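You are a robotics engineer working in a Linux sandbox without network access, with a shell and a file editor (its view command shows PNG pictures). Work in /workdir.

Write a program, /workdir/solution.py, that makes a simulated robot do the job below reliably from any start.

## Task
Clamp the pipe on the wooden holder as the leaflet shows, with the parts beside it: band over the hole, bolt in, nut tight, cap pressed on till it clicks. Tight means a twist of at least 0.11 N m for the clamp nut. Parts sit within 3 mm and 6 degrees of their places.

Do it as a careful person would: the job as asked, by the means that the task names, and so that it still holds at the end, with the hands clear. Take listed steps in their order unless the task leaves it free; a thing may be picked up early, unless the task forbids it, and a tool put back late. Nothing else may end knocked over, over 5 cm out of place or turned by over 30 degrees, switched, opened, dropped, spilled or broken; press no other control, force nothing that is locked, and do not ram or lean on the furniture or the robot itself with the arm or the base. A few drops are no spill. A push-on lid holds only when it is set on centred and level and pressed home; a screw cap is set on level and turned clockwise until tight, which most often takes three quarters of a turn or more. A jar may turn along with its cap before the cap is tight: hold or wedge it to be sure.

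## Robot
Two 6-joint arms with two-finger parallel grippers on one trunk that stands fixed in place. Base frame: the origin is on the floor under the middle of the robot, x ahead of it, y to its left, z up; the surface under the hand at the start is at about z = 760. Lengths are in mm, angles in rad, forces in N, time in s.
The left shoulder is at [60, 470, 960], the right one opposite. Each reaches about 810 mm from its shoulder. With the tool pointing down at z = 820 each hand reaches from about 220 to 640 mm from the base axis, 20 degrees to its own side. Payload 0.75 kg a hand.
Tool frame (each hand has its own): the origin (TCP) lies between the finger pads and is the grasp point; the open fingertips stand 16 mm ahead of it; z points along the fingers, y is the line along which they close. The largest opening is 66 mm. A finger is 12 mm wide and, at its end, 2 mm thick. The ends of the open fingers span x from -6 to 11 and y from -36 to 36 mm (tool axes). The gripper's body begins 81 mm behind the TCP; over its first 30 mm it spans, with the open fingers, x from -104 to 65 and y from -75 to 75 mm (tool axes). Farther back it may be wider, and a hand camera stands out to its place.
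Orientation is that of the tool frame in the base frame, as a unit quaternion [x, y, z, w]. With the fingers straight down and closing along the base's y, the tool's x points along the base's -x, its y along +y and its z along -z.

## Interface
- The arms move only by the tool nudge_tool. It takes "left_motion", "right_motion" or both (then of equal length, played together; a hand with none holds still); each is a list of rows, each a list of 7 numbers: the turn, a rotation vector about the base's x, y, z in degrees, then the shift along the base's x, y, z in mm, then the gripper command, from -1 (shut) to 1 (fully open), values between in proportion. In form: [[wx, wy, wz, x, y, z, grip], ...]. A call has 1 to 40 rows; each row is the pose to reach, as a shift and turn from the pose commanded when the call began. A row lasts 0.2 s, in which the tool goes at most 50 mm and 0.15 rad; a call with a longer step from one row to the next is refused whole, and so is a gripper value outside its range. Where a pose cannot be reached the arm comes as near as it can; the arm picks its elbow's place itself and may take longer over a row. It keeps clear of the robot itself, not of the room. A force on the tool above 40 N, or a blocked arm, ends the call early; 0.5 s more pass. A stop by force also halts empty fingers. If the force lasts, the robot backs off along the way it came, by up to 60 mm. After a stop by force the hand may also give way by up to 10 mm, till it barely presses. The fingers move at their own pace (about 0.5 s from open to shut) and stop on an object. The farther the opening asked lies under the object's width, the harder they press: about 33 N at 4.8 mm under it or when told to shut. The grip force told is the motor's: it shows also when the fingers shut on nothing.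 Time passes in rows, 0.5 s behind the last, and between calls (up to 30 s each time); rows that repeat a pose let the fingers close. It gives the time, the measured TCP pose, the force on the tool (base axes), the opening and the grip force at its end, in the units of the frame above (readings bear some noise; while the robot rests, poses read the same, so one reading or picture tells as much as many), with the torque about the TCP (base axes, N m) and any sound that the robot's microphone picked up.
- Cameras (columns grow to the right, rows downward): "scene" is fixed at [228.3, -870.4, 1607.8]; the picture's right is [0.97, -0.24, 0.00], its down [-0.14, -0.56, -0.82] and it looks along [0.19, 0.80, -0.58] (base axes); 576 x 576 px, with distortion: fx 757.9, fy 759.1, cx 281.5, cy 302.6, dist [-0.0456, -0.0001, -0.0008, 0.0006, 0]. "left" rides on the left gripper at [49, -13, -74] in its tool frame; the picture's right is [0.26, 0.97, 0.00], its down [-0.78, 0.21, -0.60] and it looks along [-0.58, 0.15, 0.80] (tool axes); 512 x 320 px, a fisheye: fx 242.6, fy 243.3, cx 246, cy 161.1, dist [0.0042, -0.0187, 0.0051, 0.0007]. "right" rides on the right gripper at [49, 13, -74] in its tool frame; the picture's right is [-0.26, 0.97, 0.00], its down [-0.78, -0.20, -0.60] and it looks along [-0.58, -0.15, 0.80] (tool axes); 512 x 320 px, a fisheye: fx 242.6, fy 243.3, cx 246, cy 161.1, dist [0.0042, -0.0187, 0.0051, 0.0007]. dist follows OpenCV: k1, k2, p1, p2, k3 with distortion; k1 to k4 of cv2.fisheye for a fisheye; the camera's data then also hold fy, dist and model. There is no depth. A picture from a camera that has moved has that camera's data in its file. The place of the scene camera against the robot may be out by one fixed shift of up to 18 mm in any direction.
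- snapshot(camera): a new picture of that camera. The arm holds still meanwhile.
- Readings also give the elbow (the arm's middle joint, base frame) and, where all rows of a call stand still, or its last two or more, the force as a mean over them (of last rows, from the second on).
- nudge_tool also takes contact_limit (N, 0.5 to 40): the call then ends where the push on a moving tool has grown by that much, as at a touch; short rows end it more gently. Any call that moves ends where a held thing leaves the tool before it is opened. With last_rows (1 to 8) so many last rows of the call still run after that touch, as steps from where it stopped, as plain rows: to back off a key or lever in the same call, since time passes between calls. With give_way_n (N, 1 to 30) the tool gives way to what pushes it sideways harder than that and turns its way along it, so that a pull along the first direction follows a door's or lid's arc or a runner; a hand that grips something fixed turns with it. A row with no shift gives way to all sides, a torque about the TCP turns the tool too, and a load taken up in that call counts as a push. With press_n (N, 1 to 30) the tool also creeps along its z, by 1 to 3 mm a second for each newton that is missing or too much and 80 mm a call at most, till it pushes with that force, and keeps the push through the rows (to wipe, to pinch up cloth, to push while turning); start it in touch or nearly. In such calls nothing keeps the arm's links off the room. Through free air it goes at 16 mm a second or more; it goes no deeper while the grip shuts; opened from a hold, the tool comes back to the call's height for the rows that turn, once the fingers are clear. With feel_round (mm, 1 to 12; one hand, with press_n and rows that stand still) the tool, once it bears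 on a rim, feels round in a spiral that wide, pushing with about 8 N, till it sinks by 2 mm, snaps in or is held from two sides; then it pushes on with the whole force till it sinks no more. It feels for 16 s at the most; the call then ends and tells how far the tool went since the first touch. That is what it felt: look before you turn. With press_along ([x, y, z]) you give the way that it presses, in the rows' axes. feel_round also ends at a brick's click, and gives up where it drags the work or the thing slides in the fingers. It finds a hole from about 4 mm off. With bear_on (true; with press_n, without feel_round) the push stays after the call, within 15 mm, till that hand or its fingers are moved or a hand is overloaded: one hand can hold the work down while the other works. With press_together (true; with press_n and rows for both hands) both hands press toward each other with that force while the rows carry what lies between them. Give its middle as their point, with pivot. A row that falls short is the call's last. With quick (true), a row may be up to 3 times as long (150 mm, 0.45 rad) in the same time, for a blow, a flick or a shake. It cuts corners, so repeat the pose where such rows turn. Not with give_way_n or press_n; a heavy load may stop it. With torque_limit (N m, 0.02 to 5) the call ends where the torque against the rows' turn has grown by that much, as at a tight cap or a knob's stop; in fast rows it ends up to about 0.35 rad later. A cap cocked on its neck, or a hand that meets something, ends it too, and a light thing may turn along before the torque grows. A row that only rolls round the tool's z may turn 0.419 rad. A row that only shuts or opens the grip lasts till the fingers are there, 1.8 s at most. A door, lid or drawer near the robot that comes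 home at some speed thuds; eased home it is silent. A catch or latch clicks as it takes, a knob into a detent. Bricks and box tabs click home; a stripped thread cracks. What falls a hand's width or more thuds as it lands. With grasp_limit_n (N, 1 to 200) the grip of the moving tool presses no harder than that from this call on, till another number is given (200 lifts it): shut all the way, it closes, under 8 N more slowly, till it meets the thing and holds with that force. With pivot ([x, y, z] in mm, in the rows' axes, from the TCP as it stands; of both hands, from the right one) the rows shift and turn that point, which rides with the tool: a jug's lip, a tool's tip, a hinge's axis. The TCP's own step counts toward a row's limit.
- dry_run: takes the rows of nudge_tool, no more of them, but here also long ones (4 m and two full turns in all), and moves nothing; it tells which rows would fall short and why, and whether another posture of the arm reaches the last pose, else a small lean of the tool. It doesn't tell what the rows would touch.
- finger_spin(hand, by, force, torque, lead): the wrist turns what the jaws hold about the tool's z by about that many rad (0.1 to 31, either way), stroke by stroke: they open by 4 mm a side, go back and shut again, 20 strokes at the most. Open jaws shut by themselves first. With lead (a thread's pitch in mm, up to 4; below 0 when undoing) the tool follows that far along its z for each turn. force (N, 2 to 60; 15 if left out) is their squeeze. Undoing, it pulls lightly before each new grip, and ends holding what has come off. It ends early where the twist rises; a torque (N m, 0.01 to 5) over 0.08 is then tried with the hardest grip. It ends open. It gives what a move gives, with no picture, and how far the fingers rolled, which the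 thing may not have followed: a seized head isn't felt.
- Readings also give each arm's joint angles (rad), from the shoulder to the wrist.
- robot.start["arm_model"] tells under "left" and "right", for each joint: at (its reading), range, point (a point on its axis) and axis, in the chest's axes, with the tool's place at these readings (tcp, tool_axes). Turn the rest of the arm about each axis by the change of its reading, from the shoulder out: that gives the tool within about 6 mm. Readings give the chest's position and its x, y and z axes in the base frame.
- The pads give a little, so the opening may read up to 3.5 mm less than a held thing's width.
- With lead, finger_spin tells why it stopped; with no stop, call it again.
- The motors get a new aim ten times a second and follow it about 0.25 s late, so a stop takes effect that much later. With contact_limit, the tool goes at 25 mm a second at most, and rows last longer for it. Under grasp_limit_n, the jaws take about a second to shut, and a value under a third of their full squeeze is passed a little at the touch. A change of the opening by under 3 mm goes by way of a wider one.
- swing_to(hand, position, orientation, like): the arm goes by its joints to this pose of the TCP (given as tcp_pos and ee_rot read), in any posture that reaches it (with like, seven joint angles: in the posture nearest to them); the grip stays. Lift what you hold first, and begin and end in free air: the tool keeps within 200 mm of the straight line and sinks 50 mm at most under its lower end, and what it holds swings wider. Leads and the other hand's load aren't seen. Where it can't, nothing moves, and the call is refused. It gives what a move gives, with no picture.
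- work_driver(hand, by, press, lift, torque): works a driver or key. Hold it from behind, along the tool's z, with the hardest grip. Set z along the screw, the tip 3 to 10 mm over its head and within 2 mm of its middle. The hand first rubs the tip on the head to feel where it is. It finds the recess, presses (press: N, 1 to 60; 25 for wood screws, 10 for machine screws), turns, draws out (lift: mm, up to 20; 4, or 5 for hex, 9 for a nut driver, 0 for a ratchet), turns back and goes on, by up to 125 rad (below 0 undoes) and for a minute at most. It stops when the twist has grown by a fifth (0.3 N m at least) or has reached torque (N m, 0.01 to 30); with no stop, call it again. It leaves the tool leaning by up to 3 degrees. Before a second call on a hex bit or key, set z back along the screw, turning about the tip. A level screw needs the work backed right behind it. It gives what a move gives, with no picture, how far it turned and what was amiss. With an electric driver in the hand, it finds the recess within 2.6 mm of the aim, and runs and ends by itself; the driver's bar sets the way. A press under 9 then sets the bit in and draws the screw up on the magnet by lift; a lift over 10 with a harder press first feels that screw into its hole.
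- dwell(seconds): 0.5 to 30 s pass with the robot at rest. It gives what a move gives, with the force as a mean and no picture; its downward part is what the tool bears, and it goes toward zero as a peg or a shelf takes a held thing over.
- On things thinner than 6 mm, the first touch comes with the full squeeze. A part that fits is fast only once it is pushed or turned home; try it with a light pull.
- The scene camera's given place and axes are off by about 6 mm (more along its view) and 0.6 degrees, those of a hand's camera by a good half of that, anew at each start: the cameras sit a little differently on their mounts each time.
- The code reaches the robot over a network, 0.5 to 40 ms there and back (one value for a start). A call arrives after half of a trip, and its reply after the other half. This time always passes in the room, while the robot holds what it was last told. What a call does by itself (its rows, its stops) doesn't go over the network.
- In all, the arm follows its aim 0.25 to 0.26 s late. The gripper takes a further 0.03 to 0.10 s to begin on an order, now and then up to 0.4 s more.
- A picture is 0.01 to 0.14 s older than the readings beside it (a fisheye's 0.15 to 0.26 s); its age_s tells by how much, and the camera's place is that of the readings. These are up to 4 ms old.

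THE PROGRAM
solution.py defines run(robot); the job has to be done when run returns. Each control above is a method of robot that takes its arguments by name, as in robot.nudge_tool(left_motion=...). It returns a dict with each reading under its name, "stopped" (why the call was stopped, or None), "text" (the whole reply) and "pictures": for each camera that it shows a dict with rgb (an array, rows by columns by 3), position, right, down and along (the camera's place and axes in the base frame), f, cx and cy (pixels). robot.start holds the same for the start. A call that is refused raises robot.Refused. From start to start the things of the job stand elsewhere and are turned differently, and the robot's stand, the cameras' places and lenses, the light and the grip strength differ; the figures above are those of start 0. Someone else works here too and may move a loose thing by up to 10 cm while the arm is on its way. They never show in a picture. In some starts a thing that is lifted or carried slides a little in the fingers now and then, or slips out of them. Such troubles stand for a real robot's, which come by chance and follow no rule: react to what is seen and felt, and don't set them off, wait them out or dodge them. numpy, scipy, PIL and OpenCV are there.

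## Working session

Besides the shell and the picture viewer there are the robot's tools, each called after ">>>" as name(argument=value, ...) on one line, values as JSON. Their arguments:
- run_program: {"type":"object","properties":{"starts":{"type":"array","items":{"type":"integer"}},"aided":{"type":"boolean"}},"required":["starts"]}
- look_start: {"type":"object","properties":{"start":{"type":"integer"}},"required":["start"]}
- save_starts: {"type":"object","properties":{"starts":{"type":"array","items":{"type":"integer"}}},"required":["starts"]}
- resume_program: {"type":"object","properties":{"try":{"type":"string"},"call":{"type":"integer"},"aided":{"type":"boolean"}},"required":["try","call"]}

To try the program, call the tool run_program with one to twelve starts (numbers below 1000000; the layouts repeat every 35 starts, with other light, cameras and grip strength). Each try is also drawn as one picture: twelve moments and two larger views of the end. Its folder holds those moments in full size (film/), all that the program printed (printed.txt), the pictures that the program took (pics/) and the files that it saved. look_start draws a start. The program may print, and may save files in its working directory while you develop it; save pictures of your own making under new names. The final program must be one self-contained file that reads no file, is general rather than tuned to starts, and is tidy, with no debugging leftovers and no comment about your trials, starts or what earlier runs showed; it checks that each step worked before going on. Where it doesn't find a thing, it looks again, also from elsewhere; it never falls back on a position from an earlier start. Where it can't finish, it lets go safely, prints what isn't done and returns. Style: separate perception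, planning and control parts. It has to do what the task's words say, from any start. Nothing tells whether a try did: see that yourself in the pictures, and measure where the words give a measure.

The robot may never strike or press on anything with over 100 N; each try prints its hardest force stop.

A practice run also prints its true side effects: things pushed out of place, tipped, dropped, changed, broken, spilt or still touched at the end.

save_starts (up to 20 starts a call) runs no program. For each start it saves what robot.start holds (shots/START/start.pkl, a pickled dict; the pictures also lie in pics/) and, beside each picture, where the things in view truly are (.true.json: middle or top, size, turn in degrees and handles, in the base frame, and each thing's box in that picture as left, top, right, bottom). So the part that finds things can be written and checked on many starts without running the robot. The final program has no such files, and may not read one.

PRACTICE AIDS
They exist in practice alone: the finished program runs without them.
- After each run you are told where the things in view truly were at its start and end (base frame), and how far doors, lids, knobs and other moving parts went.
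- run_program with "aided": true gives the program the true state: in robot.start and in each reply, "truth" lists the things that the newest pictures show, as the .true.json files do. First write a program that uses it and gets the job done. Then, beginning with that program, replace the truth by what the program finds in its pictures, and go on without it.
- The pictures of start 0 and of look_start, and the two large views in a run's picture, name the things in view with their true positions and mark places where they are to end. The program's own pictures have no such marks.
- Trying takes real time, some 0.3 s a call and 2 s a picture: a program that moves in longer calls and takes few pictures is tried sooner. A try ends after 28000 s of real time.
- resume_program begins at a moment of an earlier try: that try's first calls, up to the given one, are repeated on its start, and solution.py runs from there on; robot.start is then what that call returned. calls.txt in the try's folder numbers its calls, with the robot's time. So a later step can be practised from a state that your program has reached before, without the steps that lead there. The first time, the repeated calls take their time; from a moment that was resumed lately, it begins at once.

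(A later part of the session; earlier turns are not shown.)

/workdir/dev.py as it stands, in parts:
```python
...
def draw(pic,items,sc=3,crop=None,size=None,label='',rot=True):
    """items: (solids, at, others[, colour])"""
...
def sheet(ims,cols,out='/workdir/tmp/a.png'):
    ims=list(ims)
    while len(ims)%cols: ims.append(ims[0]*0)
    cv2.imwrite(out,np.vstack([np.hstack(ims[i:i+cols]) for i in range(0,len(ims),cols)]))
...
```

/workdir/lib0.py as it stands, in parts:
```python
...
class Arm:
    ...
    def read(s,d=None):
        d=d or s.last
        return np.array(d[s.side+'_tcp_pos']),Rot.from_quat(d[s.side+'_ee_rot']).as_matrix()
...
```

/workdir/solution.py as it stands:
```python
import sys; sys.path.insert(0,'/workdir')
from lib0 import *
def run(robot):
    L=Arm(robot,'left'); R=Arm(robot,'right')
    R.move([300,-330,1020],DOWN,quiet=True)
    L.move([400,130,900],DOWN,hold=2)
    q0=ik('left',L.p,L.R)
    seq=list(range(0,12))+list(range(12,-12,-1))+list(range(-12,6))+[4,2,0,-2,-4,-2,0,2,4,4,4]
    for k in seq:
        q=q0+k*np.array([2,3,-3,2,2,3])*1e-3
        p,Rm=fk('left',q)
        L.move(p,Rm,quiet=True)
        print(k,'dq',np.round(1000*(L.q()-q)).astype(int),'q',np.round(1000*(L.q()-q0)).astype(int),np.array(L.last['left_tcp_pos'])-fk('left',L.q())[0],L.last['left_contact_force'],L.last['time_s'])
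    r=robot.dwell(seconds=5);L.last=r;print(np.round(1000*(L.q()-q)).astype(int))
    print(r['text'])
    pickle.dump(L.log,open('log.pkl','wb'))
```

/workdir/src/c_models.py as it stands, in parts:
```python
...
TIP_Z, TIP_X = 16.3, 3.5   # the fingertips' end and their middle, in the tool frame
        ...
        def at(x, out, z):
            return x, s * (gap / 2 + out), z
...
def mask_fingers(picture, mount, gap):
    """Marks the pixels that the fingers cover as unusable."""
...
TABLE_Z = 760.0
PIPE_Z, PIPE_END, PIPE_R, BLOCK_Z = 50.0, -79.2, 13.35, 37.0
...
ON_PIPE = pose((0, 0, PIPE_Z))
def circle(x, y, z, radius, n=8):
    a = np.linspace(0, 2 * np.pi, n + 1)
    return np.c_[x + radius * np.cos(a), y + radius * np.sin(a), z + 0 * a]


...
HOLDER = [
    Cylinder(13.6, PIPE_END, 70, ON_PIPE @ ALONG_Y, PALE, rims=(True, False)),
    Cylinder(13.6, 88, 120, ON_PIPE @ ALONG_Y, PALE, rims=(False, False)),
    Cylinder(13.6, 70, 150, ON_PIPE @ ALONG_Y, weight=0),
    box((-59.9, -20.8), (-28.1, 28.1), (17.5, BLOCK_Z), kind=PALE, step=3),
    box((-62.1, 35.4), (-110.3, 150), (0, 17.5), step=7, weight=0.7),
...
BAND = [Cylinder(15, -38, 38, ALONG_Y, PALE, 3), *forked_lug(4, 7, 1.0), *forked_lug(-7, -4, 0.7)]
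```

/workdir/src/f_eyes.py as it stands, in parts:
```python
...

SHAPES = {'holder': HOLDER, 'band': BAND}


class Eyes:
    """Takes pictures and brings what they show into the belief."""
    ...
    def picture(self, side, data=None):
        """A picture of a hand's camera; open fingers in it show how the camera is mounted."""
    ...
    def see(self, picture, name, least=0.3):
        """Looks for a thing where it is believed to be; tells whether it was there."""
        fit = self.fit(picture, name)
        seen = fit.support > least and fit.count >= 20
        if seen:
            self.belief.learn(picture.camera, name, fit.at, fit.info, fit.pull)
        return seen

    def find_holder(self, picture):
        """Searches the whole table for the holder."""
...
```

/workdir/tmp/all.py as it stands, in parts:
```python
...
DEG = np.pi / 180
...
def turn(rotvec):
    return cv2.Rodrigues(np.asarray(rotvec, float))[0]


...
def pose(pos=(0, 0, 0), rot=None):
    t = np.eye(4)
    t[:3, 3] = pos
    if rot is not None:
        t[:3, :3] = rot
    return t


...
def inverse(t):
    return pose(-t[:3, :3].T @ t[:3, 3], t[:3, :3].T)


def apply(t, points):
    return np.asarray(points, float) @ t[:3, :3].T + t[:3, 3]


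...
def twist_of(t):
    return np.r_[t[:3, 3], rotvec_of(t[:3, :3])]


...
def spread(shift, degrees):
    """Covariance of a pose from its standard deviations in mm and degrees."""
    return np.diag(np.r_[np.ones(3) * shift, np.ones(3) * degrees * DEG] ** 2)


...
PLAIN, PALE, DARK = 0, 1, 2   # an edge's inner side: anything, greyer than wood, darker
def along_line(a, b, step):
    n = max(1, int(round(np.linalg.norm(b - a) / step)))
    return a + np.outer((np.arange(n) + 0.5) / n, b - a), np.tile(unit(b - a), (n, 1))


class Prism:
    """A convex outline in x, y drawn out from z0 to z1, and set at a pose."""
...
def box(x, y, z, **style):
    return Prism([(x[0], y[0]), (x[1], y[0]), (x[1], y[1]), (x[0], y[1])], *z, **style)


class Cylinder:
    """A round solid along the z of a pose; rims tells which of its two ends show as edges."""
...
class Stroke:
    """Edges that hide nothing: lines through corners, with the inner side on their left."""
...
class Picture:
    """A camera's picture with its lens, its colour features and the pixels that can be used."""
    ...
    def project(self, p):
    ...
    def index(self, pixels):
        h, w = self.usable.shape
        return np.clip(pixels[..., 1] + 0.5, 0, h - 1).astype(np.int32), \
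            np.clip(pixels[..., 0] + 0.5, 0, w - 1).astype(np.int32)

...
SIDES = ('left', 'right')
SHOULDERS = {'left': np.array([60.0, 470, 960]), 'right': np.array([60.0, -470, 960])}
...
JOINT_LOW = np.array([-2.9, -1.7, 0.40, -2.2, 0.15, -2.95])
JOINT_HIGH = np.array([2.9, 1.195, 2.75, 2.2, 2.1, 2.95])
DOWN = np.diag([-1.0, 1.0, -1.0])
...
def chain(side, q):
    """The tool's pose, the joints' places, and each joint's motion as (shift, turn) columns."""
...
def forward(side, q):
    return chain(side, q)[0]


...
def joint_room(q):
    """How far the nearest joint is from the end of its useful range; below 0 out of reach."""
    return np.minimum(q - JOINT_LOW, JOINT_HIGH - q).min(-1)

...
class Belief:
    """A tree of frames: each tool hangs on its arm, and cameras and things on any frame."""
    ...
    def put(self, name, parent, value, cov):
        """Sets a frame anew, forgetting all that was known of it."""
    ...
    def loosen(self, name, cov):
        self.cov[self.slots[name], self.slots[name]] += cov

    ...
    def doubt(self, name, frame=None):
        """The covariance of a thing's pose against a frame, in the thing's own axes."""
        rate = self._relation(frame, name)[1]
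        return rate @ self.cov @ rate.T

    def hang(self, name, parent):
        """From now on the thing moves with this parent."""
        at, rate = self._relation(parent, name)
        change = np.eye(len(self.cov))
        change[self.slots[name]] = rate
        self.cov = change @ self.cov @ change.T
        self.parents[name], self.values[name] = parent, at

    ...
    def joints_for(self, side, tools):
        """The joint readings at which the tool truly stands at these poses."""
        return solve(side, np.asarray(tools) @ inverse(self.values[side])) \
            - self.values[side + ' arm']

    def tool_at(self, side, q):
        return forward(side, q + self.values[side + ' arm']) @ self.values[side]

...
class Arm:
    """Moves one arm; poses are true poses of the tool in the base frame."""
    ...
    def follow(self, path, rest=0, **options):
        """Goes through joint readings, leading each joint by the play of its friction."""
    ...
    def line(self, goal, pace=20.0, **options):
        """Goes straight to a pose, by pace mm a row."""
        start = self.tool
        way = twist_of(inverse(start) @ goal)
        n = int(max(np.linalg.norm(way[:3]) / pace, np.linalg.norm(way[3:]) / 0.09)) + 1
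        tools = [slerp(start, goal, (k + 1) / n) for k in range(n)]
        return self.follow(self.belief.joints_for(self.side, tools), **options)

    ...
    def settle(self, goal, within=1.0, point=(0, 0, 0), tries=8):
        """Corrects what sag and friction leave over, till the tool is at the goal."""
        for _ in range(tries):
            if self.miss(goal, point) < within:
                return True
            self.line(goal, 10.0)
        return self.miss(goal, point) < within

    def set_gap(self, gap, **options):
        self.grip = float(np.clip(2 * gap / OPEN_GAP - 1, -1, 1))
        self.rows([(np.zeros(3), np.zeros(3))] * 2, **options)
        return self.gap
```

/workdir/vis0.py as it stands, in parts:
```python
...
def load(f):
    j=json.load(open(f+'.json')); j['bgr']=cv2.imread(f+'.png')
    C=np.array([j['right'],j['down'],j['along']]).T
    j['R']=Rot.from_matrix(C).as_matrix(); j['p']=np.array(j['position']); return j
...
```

```bash
cd /workdir; cat >> src/c_models.py <<'E'


def hexagon(across):
    a = np.arange(6) * np.pi / 3
    return across / np.sqrt(3) * np.c_[np.cos(a), np.sin(a)]


# The small parts stand on the origins of their frames.
CAP_R, CAP_H, NUT_H, BOLT_H = 16.5, 27.0, 8.3, 30.0
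CAP = [Cylinder(CAP_R, 0, CAP_H - 2, None, PALE, 3, rims=(True, False)),
       Cylinder(CAP_R - 1, CAP_H - 2, CAP_H - 0.5, None, PALE, 3, rims=(False, True), sides=False)]
NUT = [Prism(hexagon(14.3), 0, NUT_H, None, PALE, 2), Stroke(circle(0, 0, NUT_H, 4.6, 16), Z, DARK)]
BOLT = [Cylinder(10, 2.5, 5, None, PALE, 2.5, sides=False),
        box((-4.8, 4.8), (-4.8, 4.8), (5, 10), step=2, weight=0.5),
        Cylinder(4.7, 10, BOLT_H, None, PALE, 2, rims=(False, True))]
SOCKET = [Cylinder(9.5, 0, 64, None, PLAIN, 3)]
SHAPES = {'holder': HOLDER, 'band': BAND, 'bolt': BOLT, 'nut': NUT, 'cap': CAP, 'socket': SOCKET}
E
python3 - <<'E'
s=open('/workdir/src/f_eyes.py').read()
s=s.replace("SHAPES = {'holder': HOLDER, 'band': BAND}\n\n","")
open('/workdir/src/f_eyes.py','w').write(s)
E
cat > src/h_plan.py <<'E'

# ======================================================================================
# Planning: what is in the way, routes, and places to look from
# ======================================================================================

def balls(radius, *spans):
    """Balls (x, y, z, radius) on a grid; each span is a value or (first, last, count)."""
    grid = np.meshgrid(*(np.linspace(*s) if np.ndim(s) else s for s in spans))
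    return np.c_[np.reshape(grid, (3, -1)).T, np.full(grid[0].size, radius)]


BULK = {
    'holder': np.vstack([balls(14, 0, (-66, 150, 16), PIPE_Z),
                         balls(9, (-52, -29, 3), (-20, 20, 4), BLOCK_Z - 9),
                         balls(9, (-54, 27, 6), (-102, 142, 16), 9),
                         balls(11, (-20, 20, 3), (78, 128, 2), 28)]),
    'band': np.vstack([balls(16, 0, (-26, 26, 5), 0), balls(8, (-41, -20, 3), (-8, 8, 3), 0)]),
    'bolt': np.vstack([balls(10, 0, 0, 1), balls(5.5, 0, 0, (12, 25, 3))]),
    'nut': balls(8.3, 0, 0, 1.5),
    'cap': balls(17.5, 0, 0, (4, 12, 2)),
    'socket': balls(10.5, 0, 0, (5, 56, 6)),
}


def hand_boxes(side, gap):
    """The hand as boxes in the tool frame: their middles and half sizes."""
    g, c = gap / 2, -13 if side == 'left' else 13
    spans = [((-32, 32), (-75, 75), (-115, -78)), ((-104, -30), (-32, 32), (-140, -81)),
             ((30, 66), (c - 19, c + 19), (-115, -66)), ((-38, 38), (-38, 38), (-235, -110))]
    for x, out, z in (((-4, 10), 6, (7, TIP_Z)), ((-8, 12), 11, (-5, 7)), ((-14, 16), 18, (-20, -5)),
                      ((-21, 21), 27, (-40, -20)), ((-28, 26), 42, (-80, -40))):
        spans += [(x, (g, g + out), z), (x, (-g - out, -g), z)]
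    spans = np.array(spans, float)
    return spans.mean(2), (spans[..., 1] - spans[..., 0]) / 2


class Planner:
    """Answers where an arm can go, from the belief."""

    def __init__(self, belief, arms):
        self.belief, self.arms = belief, arms

    def other(self, side):
        return SIDES[1 - SIDES.index(side)]

    def obstacles(self, side, ignore=()):
        belief, other = self.belief, self.other(side)
        found = [np.c_[apply(belief.at(name), bulk[:, :3]), bulk[:, 3]]
                 for name, bulk in BULK.items()
                 if name in belief.slots and name not in ignore and belief.parents[name] != side]
        tool, places, _ = chain(other, belief.joints[other])
        hand = np.vstack([balls(25, 0, (-30, 30, 2), -10), balls(50, (-60, 25, 3), 0, -105),
                          balls(45, 0, (-40, 40, 2), -85), balls(50, 0, 0, -160)])
        limbs = np.vstack([along_line(a, b, 50)[0] for a, b in zip(places[1:3], places[2:4])])
        return np.vstack(found + [np.c_[apply(tool, hand[:, :3]), hand[:, 3] + 10],
                                  np.c_[limbs, np.full(len(limbs), 65)]])

    def room(self, side, tools, gap=None, ignore=(), tips=True):
        """The least distance of the hand from the table and all things, for each pose."""
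        tools = np.reshape(tools, (-1, 4, 4))
        middles, halves = hand_boxes(side, self.arms[side].gap if gap is None else gap)
        up = tools[:, 2, :3]
        heights = tools[:, 2, 3:] + up @ middles.T - np.abs(up) @ halves.T - TABLE_Z
        least = (heights if tips else heights[:, middles[:, 2] < -20]).min(1)
        things = self.obstacles(side, ignore)
        for i, tool in enumerate(tools):
            local = (things[:, :3] - tool[:3, 3]) @ tool[:3, :3]
            near = np.abs(local + (20, 0, 105)).max(1) < 190 + things[:, 3]
            if near.any():
                outside = np.maximum(np.abs(local[near, None] - middles) - halves, 0)
                least[i] = min(least[i], (np.sqrt((outside ** 2).sum(2)).min(1) - things[near, 3]).min())
        return least

    def load_room(self, side, tools):
        """The same for what the hand holds."""
        name = self.arms[side].holding
        if not name:
            return np.full(len(tools), np.inf)
        bulk, things = BULK[name], self.obstacles(side)
        local = apply(self.belief.at(name, side), bulk[:, :3])
        least = []
        for tool in tools:
            points = apply(tool, local)
            apart = np.linalg.norm(points[:, None] - things[:, :3], axis=2) - things[:, 3]
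            least.append((np.minimum(apart.min(1), points[:, 2] - TABLE_Z) - bulk[:, 3]).min())
        return np.array(least)

    def reaches(self, side, tools):
        return joint_room(self.belief.joints_for(side, tools))

    def _sweep(self, side, a, b):
        way = np.linalg.norm(forward(side, a)[:3, 3] - forward(side, b)[:3, 3])
        n = int(max(way / 28, np.abs(b - a).sum() / 0.14, np.linalg.norm(b[:3] - a[:3]) / 0.06)) + 1
        return list(np.linspace(a, b, n + 1)[1:])

    def route(self, side, goal, margin=22.0):
        """Joint readings that lead to a pose, over the things where the direct way is tight."""
        belief, start = self.belief, self.belief.joints[side]
        end = belief.joints_for(side, goal)
        ends = [belief.at(side), goal]
        best = (-np.inf, None)
        for height, back in ((None, 0), (0, 0), (880, 0), (930, 0), (930, 60), (990, 60), (990, 140)):
            stops = [start, end]
            if height is not None:
                over = [pose((-back, 0, max(35, height - t[2, 3]))) @ t for t in ends]
                stops[1:1] = np.clip(belief.joints_for(side, over), JOINT_LOW, JOINT_HIGH)
            path = sum((self._sweep(side, a, b) for a, b in zip(stops, stops[1:])), [])
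            tools = np.array(ends + [belief.tool_at(side, q) for q in path])
            room = np.minimum(self.room(side, tools), self.load_room(side, tools))
            wanted = np.min([np.full(len(tools), margin)] + [
                room[i] - 2 + 0.2 * np.linalg.norm(tools[:, :3, 3] - tools[i, :3, 3], axis=1)
                for i in (0, 1)], 0)
            spare = (room - wanted).min()
            if spare >= 0:
                return path
            best = max(best, (spare, path), key=lambda option: option[0])
        return best[1]

    def view(self, side, target, distance, bearing=None, dip=45.0, stiffness=1.0):
        """A pose from which the camera sees a point, as near the wanted way as can be."""
        belief, rng = self.belief, np.random.default_rng(1)
        if bearing is None:
            bearing = np.arctan2(*(target - SHOULDERS[side])[1::-1]) / DEG * 0.7
        off = rng.standard_normal((500, 4)) * rng.uniform(0.1, 1, (500, 1)) * (45, 20, 18, 0.4)
        off[:, 3] = np.abs(off[:, 3])
        dips = np.clip(dip + off[:, 1], 10, 88)
        rot = Rotation.from_euler('ZYX', np.c_[bearing + off[:, 0], dips, off[:, 2]], True).as_matrix()
        cameras = np.tile(np.eye(4), (len(off), 1, 1))
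        cameras[:, :3, :3] = rot @ np.array([Y, Z, X]).T
        cameras[:, :3, 3] = target - rot[..., 0] * distance * (1 + off[:, 3:])
        tools = cameras @ belief.at(side, side + ' camera')
        cost = ((off / (40 / stiffness, 20 / stiffness, 25, 0.25)) ** 2).sum(1)
        q = belief.joints_for(side, tools)
        cost[(joint_room(q) < 0.02) | (np.abs(q[:, 3]) > 1.7)] = np.inf
        for i in np.argsort(cost)[:120]:
            if np.isfinite(cost[i]) and self.room(side, tools[i])[0] > 25:
                return tools[i]
        return None
E
cat > build.py <<'E'
import glob,sys
src=''.join(open(f).read() for f in sorted(glob.glob('/workdir/src/[a-z]_*.py')))
for f in sys.argv[1:]: src+='\n\n'+open(f).read()
open('/workdir/solution.py','w').write(src)
compile(src,'solution.py','exec')
E
cat > hooks.py <<'E'
# ---------------- dev hooks ----------------
import pickle as _pk, copy as _copy, time as _time
np.set_printoptions(precision=2,suppress=True,linewidth=200)
_D=dict(n=0,pics=[],truth={},calls=0,states={})
class _Robot:
    def __init__(s,r): s._r=r; s.start=r.start; s.Refused=r.Refused; s._note(r.start)
    def _note(s,rep):
        for t in rep.get('truth',[]) or []: _D['truth'][t['name']]=t
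    def __getattr__(s,k):
        f=getattr(s._r,k)
        def g(**kw):
            _D['calls']+=1
            rep=f(**kw); s._note(rep)
            head=rep['text'].split('time_s')[0].strip()
            if k!='snapshot' and (rep['stopped'] or head): print('  #%d %s: %s | %s'%(_D['calls'],k,rep['stopped'],head[:400].replace('\n',' ')))
            return rep
        return g
_pic0=Eyes.picture
def _picture(self,side,data=None):
    data=data or self.robot.snapshot(camera=side)['pictures'][side]
    p=_pic0(self,side,data); p.no=_D['calls']; p.side=side
    p.rec=dict(no=p.no,side=side,data=data,gap=self.arms[side].gap,before=_copy.deepcopy(self.belief),after=_copy.deepcopy(self.belief),fits={},truth=dict(_D['truth']))
    _D['pics'].append(p.rec); return p
Eyes.picture=_picture
_fit0=Eyes.fit
def _fit(self,picture,name,*a,**k):
    f=_fit0(self,picture,name,*a,**k); picture.rec['fits'][name]=f; return f
Eyes.fit=_fit
_see0=Eyes.see
def _see(self,picture,name,*a,**k):
    pre=self.belief.at(name,picture.camera); ok=_see0(self,picture,name,*a,**k); f=picture.rec['fits'].get(name)
    d=twist_of(inverse(pre)@self.belief.at(name,picture.camera))
    if f: print('  #%d %s sees %s %s sup %.2f n %d moved %s %s'%(picture.no,picture.side[0],name,ok,f.support,f.count,d[:3].round(1),(d[3:]/DEG).round(1)))
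    picture.rec['after']=_copy.deepcopy(self.belief); return ok
Eyes.see=_see
def _save(): _pk.dump([dict(r,before=r['before'].__dict__,after=r['after'].__dict__,fits={k:v.__dict__ for k,v in r['fits'].items()}) for r in _D['pics']],open('pics.pkl','wb'))
def _tw(t): d=twist_of(t); return '%s %s'%(d[:3].round(1),(d[3:]/DEG).round(1))
def _truth(word): return [t for n,t in _D['truth'].items() if word in n and 'spare' not in n][0]
E
cat > x1.py <<'E'
def band_grip(tilt,x=-33,z=-5.5):
    rot=turn(-Y*tilt*DEG)@DOWN
    return pose(np.array([x,0,z])-rot@[TIP_X,0,TIP_Z],rot)
def run(robot):
    try: job(_Robot(robot))
    finally: _save()
def job(robot):
    B=Belief();A={k:Arm(robot,B,k) for k in SIDES};E=Eyes(robot,B,A);P=Planner(B,A)
    def go(side,goal): return A[side].follow(P.route(side,goal),rest=1)
    def look(side,*names):
        p=E.picture(side)
        return [E.see(p,n) for n in names]
    print(E.find_holder(E.picture('left',robot.start['pictures']['left'])),B.at('holder')[:3,3])
    for n,w in(('bolt','bolt'),('nut','nut'),('cap','cap'),('socket','socket')):
        t=_truth(w);B.put(n,None,pose((*t['centre'][:2],TABLE_Z),turn(Z*t['yaw']*DEG)),np.diag([5,5,.1,1e-3,1e-3,.1])**2)
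    t=_truth('band');b=pose(t['centre'],turn(Z*(t['yaw']+90)*DEG)@turn(Y*-11*DEG))@pose((16,0,0));b[2,3]=TABLE_Z+15.3
    B.put('band',None,b,np.diag([8,8,.5,.005,.01,.1])**2)
    R,L=A['right'],A['left']
    go('left',pose((300,330,1020),DOWN))
    H=lambda *p:apply(B.at('holder'),p)
    for br,dip in((20,50),(60,40)):
        go('right',P.view('right',H(-20,-20,40),200,br,dip));look('right','holder')
    tilt=20;g=band_grip(tilt)
    print('reach',P.reaches('right',[B.at('band')@g,B.at('holder')@ON_PIPE@g]))
    R.set_gap(56)
    for back in(70,25):
        goal=B.at('band')@g@pose((0,0,-back))
        go('right',goal) if back==70 else R.line(goal)
        R.settle(goal,2);look('right','band','holder')
    goal=B.at('band')@g
    R.line(goal@pose((0,0,-6)),10);print(R.settle(goal@pose((0,0,-4)),1),_D['calls']);look('right','band')
    goal=B.at('band')@g
    print(R.settle(goal,1,tries=4),_tw(inverse(goal)@R.tool),R.force)
    print('gap',R.set_gap(0),R.reply['right_finger_force'],R.force)
    B.hang('band','right');R.holding='band';B.loosen('band',spread(1.5,2))
    print('in hand',_tw(g@B.at('band','right')))
    R.line(pose((0,0,50))@R.tool,rest=1);look('right','band');print('in hand',_tw(g@B.at('band','right')),R.gap)
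    def aim(y): return B.at('holder')@ON_PIPE@pose((0,y,0))@B.at('right','band')
    y0=PIPE_END-38
    go('right',aim(y0-15));R.settle(aim(y0-10),1.5);look('right','holder','band')
    go('left',P.view('left',H(0,PIPE_END-10,PIPE_Z),170,-60,35));look('left','holder','band')
    def rel(): print('band',_tw(inverse(ON_PIPE)@B.at('band','holder')),'sd',np.sqrt(np.diag(B.doubt('band','holder')))*[1,1,1,57,57,57],R.force,'#',_D['calls'])
    rel();R.settle(aim(y0-4),0.6,B.at('band','right')[:3,3]);rel();look('left','holder','band');look('right','holder','band');rel()
    R.settle(aim(y0-3),0.6,B.at('band','right')[:3,3]);rel()
    for y in(y0+2,y0+8,y0+16,y0+40,-40,-15,0):
        ok=R.line(aim(y),4,contact_limit=14,rest=1);rel();look('left','holder','band');rel()
        if not ok: break
    else:
        R.settle(aim(0),1);rel();look('right','holder','band')
        R.set_gap(50);B.hang('band','holder');R.holding=None;B.loosen('band',spread(1,4))
        look('left','holder','band');rel()
        R.line(R.tool@pose((0,0,-60)),rest=1);look('right','holder','band');rel()
    robot.snapshot(camera='scene')
E
python3 build.py hooks.py x1.py
cat > show.py <<'E'
"""python3 show.py rundir [first last | n1,n2] [scale] [zoom name]"""
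from dev import *
import sys
def loadrun(d):
    R=pickle.load(open(d+'/pics.pkl','rb'))
    for r in R:
        for k in('before','after'):
            b=Belief();b.__dict__.update(r[k]);r[k]=b
    return R
def recpic(r):
    p=Picture(r['data']);p.camera=r['side']+' camera';mask_fingers(p,r['before'].at(p.camera,r['side']),r['gap']);return p
def items(r,names=None,which='after'):
    B=r[which];cam=r['side']+' camera';N=[n for n in SHAPES if n in B.slots]
    return [(SHAPES[n],B.at(n,cam),[(B.at(o,n),SHAPES[o]) for o in N if o!=n],(0,0,255) if n!='holder' else (255,0,0)) for n in (names or r['fits']) if n in N]
if __name__=='__main__':
    R=loadrun(sys.argv[1]);sel=sys.argv[2];zoom=sys.argv[3] if len(sys.argv)>3 else None
    if '-' in sel: a,b=map(int,sel.split('-'));R=[r for r in R if a<=r['no']<=b]
    else: R=[r for r in R if r['no'] in list(map(int,sel.split(',')))]
    ims=[];raw=os.environ.get('RAW');sc=float(os.environ.get('SC',3 if zoom else 1))
    for r in R:
        p=recpic(r);it=[] if raw else items(r)
        if zoom:
            c=p.project(apply(r['after'].at(zoom.split(':')[0],p.camera),eval(zoom.split(':')[1]) if ':' in zoom else [0,0,0]))
            ims.append(draw(p,it,sc,c,(400,320),'%d %s'%(r['no'],r['side'])))
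        else: ims.append(draw(p,it,sc,label='%d %s'%(r['no'],r['side'])))
    sheet(ims,min(len(ims),int(os.environ.get('COLS',4 if zoom else 3))))
E
```

```text
(no output)
```

>>> run_program(starts=[15], aided=true)

```text
start 15: the program crashed; ended at 51 s after 32 calls; force stops 2, the hardest at 42 N; side effects: qc band is still touched; picture: runs/009_start15/film.png
truly, at the start (base frame, mm): steel band clamp middle [426.0, -184.0, 773.0], turned -113.0 degrees; short carriage bolt middle [309.0, -36.0, 775.0], turned -171.0 degrees; clamp nut middle [358.0, 18.0, 764.0], turned 138.0 degrees; white end cap middle [337.0, -321.0, 773.0], turned -52.0 degrees; tall socket middle [349.0, -86.0, 792.0], turned -87.0 degrees; clamp leaflet middle [651.0, 39.0, 854.0], turned -90.0 degrees; spare repair clamp sprung half middle [376.0, -681.0, 990.0], turned to 16.4 degrees (shut 0.0, open 60.0); spare repair clamp middle [370.0, -682.0, 965.0], turned -80.0 degrees
truly, at the end (base frame, mm): steel band clamp middle [456.0, -137.0, 790.0], turned -90.0 degrees; short carriage bolt middle [309.0, -36.0, 775.0], turned -171.0 degrees; clamp nut middle [358.0, 18.0, 764.0], turned 138.0 degrees; white end cap middle [337.0, -321.0, 773.0], turned -52.0 degrees; tall socket middle [349.0, -86.0, 792.0], turned -87.0 degrees; clamp leaflet middle [651.0, 39.0, 854.0], turned -90.0 degrees; green water hose middle [834.0, -268.0, 785.0]
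truly, parts that move: spare repair clamp sprung half turns from 0 (shut) to 60 (open) degrees: 16.4 at the start, 16.4 to 16.4 on the way, 16.4 at the end
True [462.19   4.16 760.  ]
  #3 r sees holder True sup 0.53 n 316 moved [-1.2  6.7 -5.5] [ 3.3  2.7 -1.7]
  #5 r sees holder True sup 0.51 n 449 moved [0.5 3.7 1.1] [0.4 0.4 0.2]
reach [0.59 0.28]
  #11 r sees band True sup 0.47 n 240 moved [ 4.  -8.6 -1.6] [-0.7  0.3 -0.7]
  #11 r sees holder True sup 0.36 n 130 moved [6.1 1.5 0.9] [ 0.1 -0.4 -0.1]
  #14 r sees band True sup 0.46 n 193 moved [ 0.1 -0.1  0.7] [ 0.1 -0.3  0.1]
  #14 r sees holder True sup 0.43 n 57 moved [-0.6  0.2  0.3] [ 0.1 -0.1  0.1]
True 17
  #18 r sees band True sup 0.42 n 211 moved [ 0.4 -0.6  0.5] [ 0.  -0.3  0.1]
True [-0.2 -0.4 -0.2] [0.  0.2 0. ] [-0.9  0.6  3.6]
gap 27.4 33.5 [0.1 1.  3.1]
in hand [-0.9  0.3 -0.4] [-0.   0.2 -0. ]
  #22 r sees band False sup 0.19 n 133 moved [0. 0. 0.] [0. 0. 0.]
in hand [-0.9  0.3 -0.4] [-0.   0.2 -0. ] 27.2
  #25 nudge_tool: stopped in row 3 (right hand): the force on the tool passed its limit at 42 N (the readings are from after the stop); the commanded pose is now the measured one | 
  #28 nudge_tool: stopped in row 3 (right hand): the force on the tool passed its limit at 40 N (the readings are from after the stop); the commanded pose is now the measured one | 
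  #32 r sees holder True sup 0.40 n 103 moved [-1.9  0.4  1.4] [0.3 0.2 0.3]
  #32 r sees band False sup 0.22 n 134 moved [0. 0. 0.] [0. 0. 0.]
Traceback (most recent call last):
  File "solution.py", line 1066, in run
    try: job(_Robot(robot))
         ~~~^^^^^^^^^^^^^^^
  File "solution.py", line 1102, in job
    go('left',P.view('left',H(0,PIPE_END-10,PIPE_Z),170,-60,35));look('left','holder','band')
    ~~^^^^^^^^^^^^^^^^^^^^^^^^^^^^^^^^^^^^^^^^^^^^^^^^^^^^^^^^^^
  File "solution.py", line 1070, in go
    def go(side,goal): return A[side].follow(P.route(side,goal),rest=1)
                                             ~~~~~~~^^^^^^^^^^^
  File "solution.py", line 881, in route
    end = belief.joints_for(side, goal)
  File "solution.py", line 718, in joints_for
    return solve(side, np.asarray(tools) @ inverse(self.values[side])) \
                       ~~~~~~~~~~~~~~~~~~^~~~~~~~~~~~~~~~~~~~~~~~~~~~
ValueError: matmul: Input operand 0 does not have enough dimensions (has 0, gufunc core with signature (n?,k),(k,m?)->(n?,m?) requires 1)
```

```bash
cd /workdir; python3 show.py runs/009_start15 0-40; cut -c1-260 runs/009_start15/calls.txt | sed -n 20,32p
```

```text
20 36.8 s nudge_tool
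21 38.1 s nudge_tool
22 38.2 s snapshot
23 41.5 s nudge_tool
24 42.7 s nudge_tool
25 43.8 s nudge_tool
26 45.0 s nudge_tool
27 46.1 s nudge_tool
28 47.7 s nudge_tool
29 48.9 s nudge_tool
30 50.1 s nudge_tool
31 51.2 s nudge_tool
32 51.2 s snapshot
```

View /workdir/tmp/a.png

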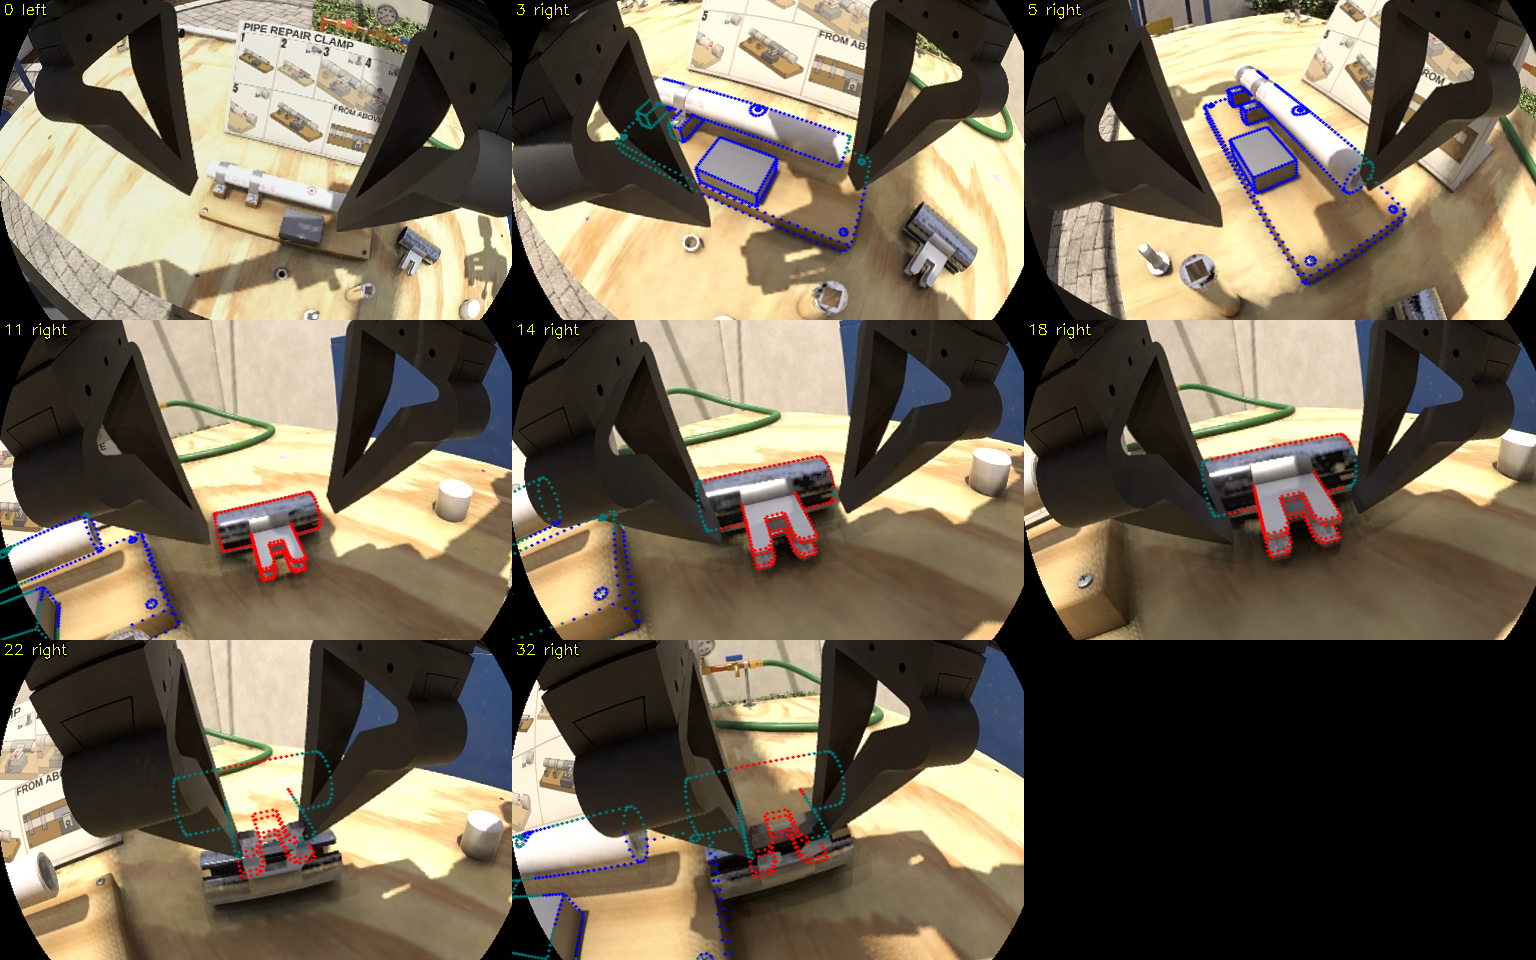

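View /workdir/runs/009_start15/film.png

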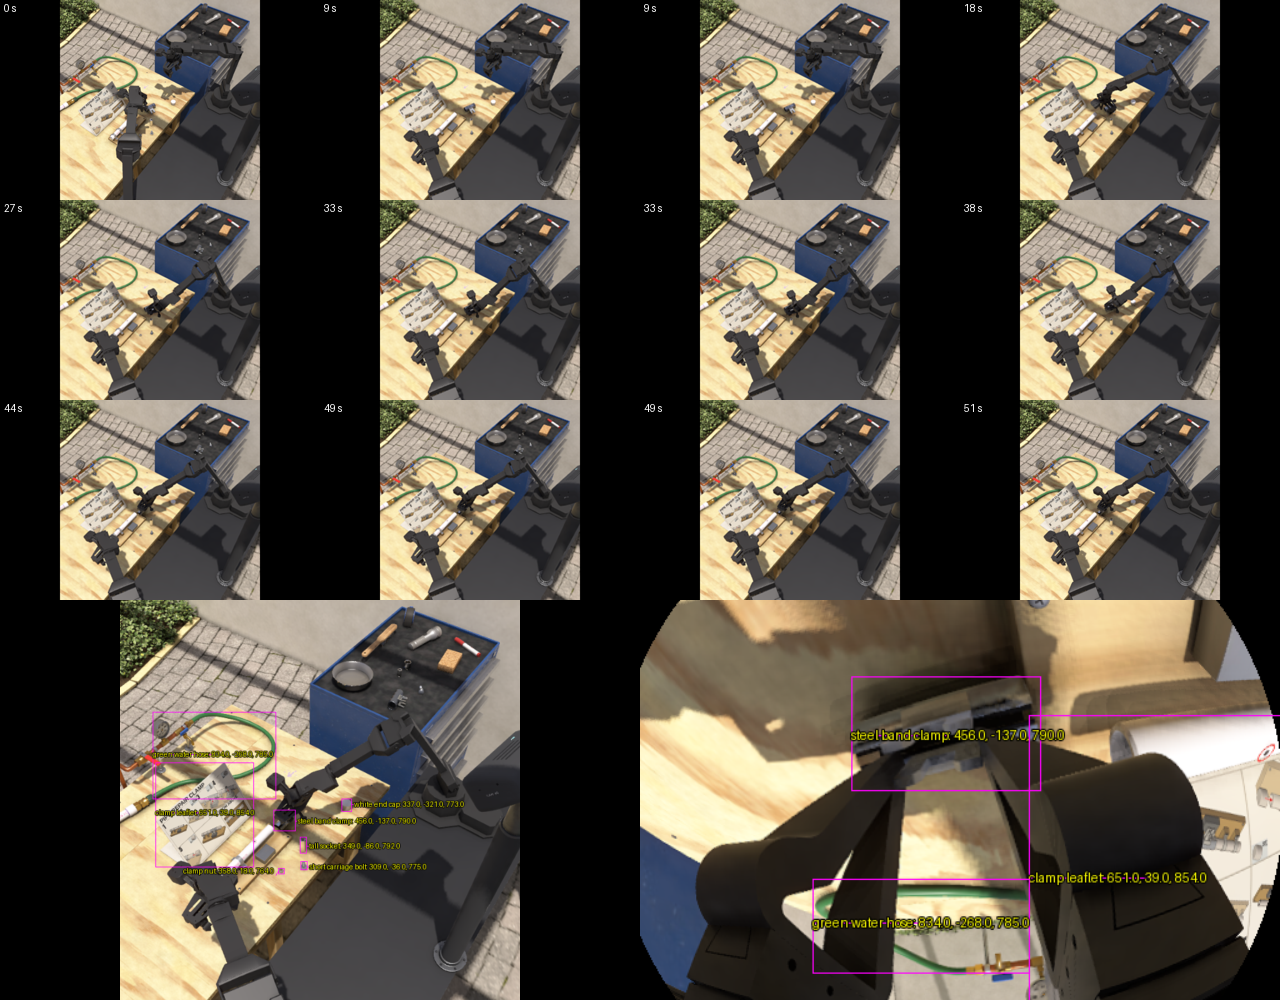

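```bash
cd /workdir
cat >> hooks.py <<'E'
def _layout():
    import json
    nut=_truth('nut')['centre']
    for s in json.load(open('/workdir/holder_true.json')):
        tt=[t for c in('scene','left','right') for t in json.load(open(f'/workdir/shots/{s}/pics/000_{c}.true.json'))['things'] if t['name']=='clamp nut']
        if np.allclose(tt[0]['centre'],nut,atol=1.5): return int(s)
E
python3 - <<'E'
s=open('/workdir/x1.py').read()
s=s.replace("def run(robot):","""def tube_grip(y,tau,rho,flip,depth=6,x=0):
    rot=turn(-Y*rho*DEG)@turn(X*tau*DEG)@turn(Z*flip*np.pi/2)@DOWN
    return pose(np.array([x,y,0])-rot@[1.5,0,depth],rot)
def run(robot):""")
s=s.replace("tilt=20;g=band_grip(tilt)","""g,wide={15:(tube_grip(-25,0,0,-1),56),5:(band_grip(5,-25,-7),56),19:(tube_grip(-23,30,0,1),56),31:(tube_grip(-23,25,0,-1),56),12:(tube_grip(0,0,0,1,9,-15.5),66)}[_layout()]""")
s=s.replace("R.set_gap(56)","R.set_gap(wide)").replace("R.set_gap(50)","R.set_gap(wide)")
s=s.replace("""R.line(pose((0,0,50))@R.tool,rest=1);look('right','band');print('in hand',_tw(g@B.at('band','right')),R.gap)""",
"""R.line(pose((0,0,50))@R.tool,rest=4);B.loosen('band',spread(1,4));ok=look('right','band')[0];print('in hand',_tw(g@B.at('band','right')),R.gap,_truth('band'))
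    if not ok or abs(_truth('band')['tilt']-11)>15: return""")
s=s.replace("go('left',P.view('left',H(0,PIPE_END-10,PIPE_Z),170,-60,35))","go('left',P.view('left',H(0,PIPE_END+10,PIPE_Z),200,-60,35))")
open('/workdir/x1.py','w').write(s)
s=open('/workdir/src/h_plan.py').read()
s=s.replace("for i in np.argsort(cost)[:120]:","for i in np.argsort(cost):")
s=s.replace("(45, 20, 18, 0.4)","(45, 20, 18, 0.6)")
open('/workdir/src/h_plan.py','w').write(s)
E
python3 build.py hooks.py x1.py
```

```text
(no output)
```

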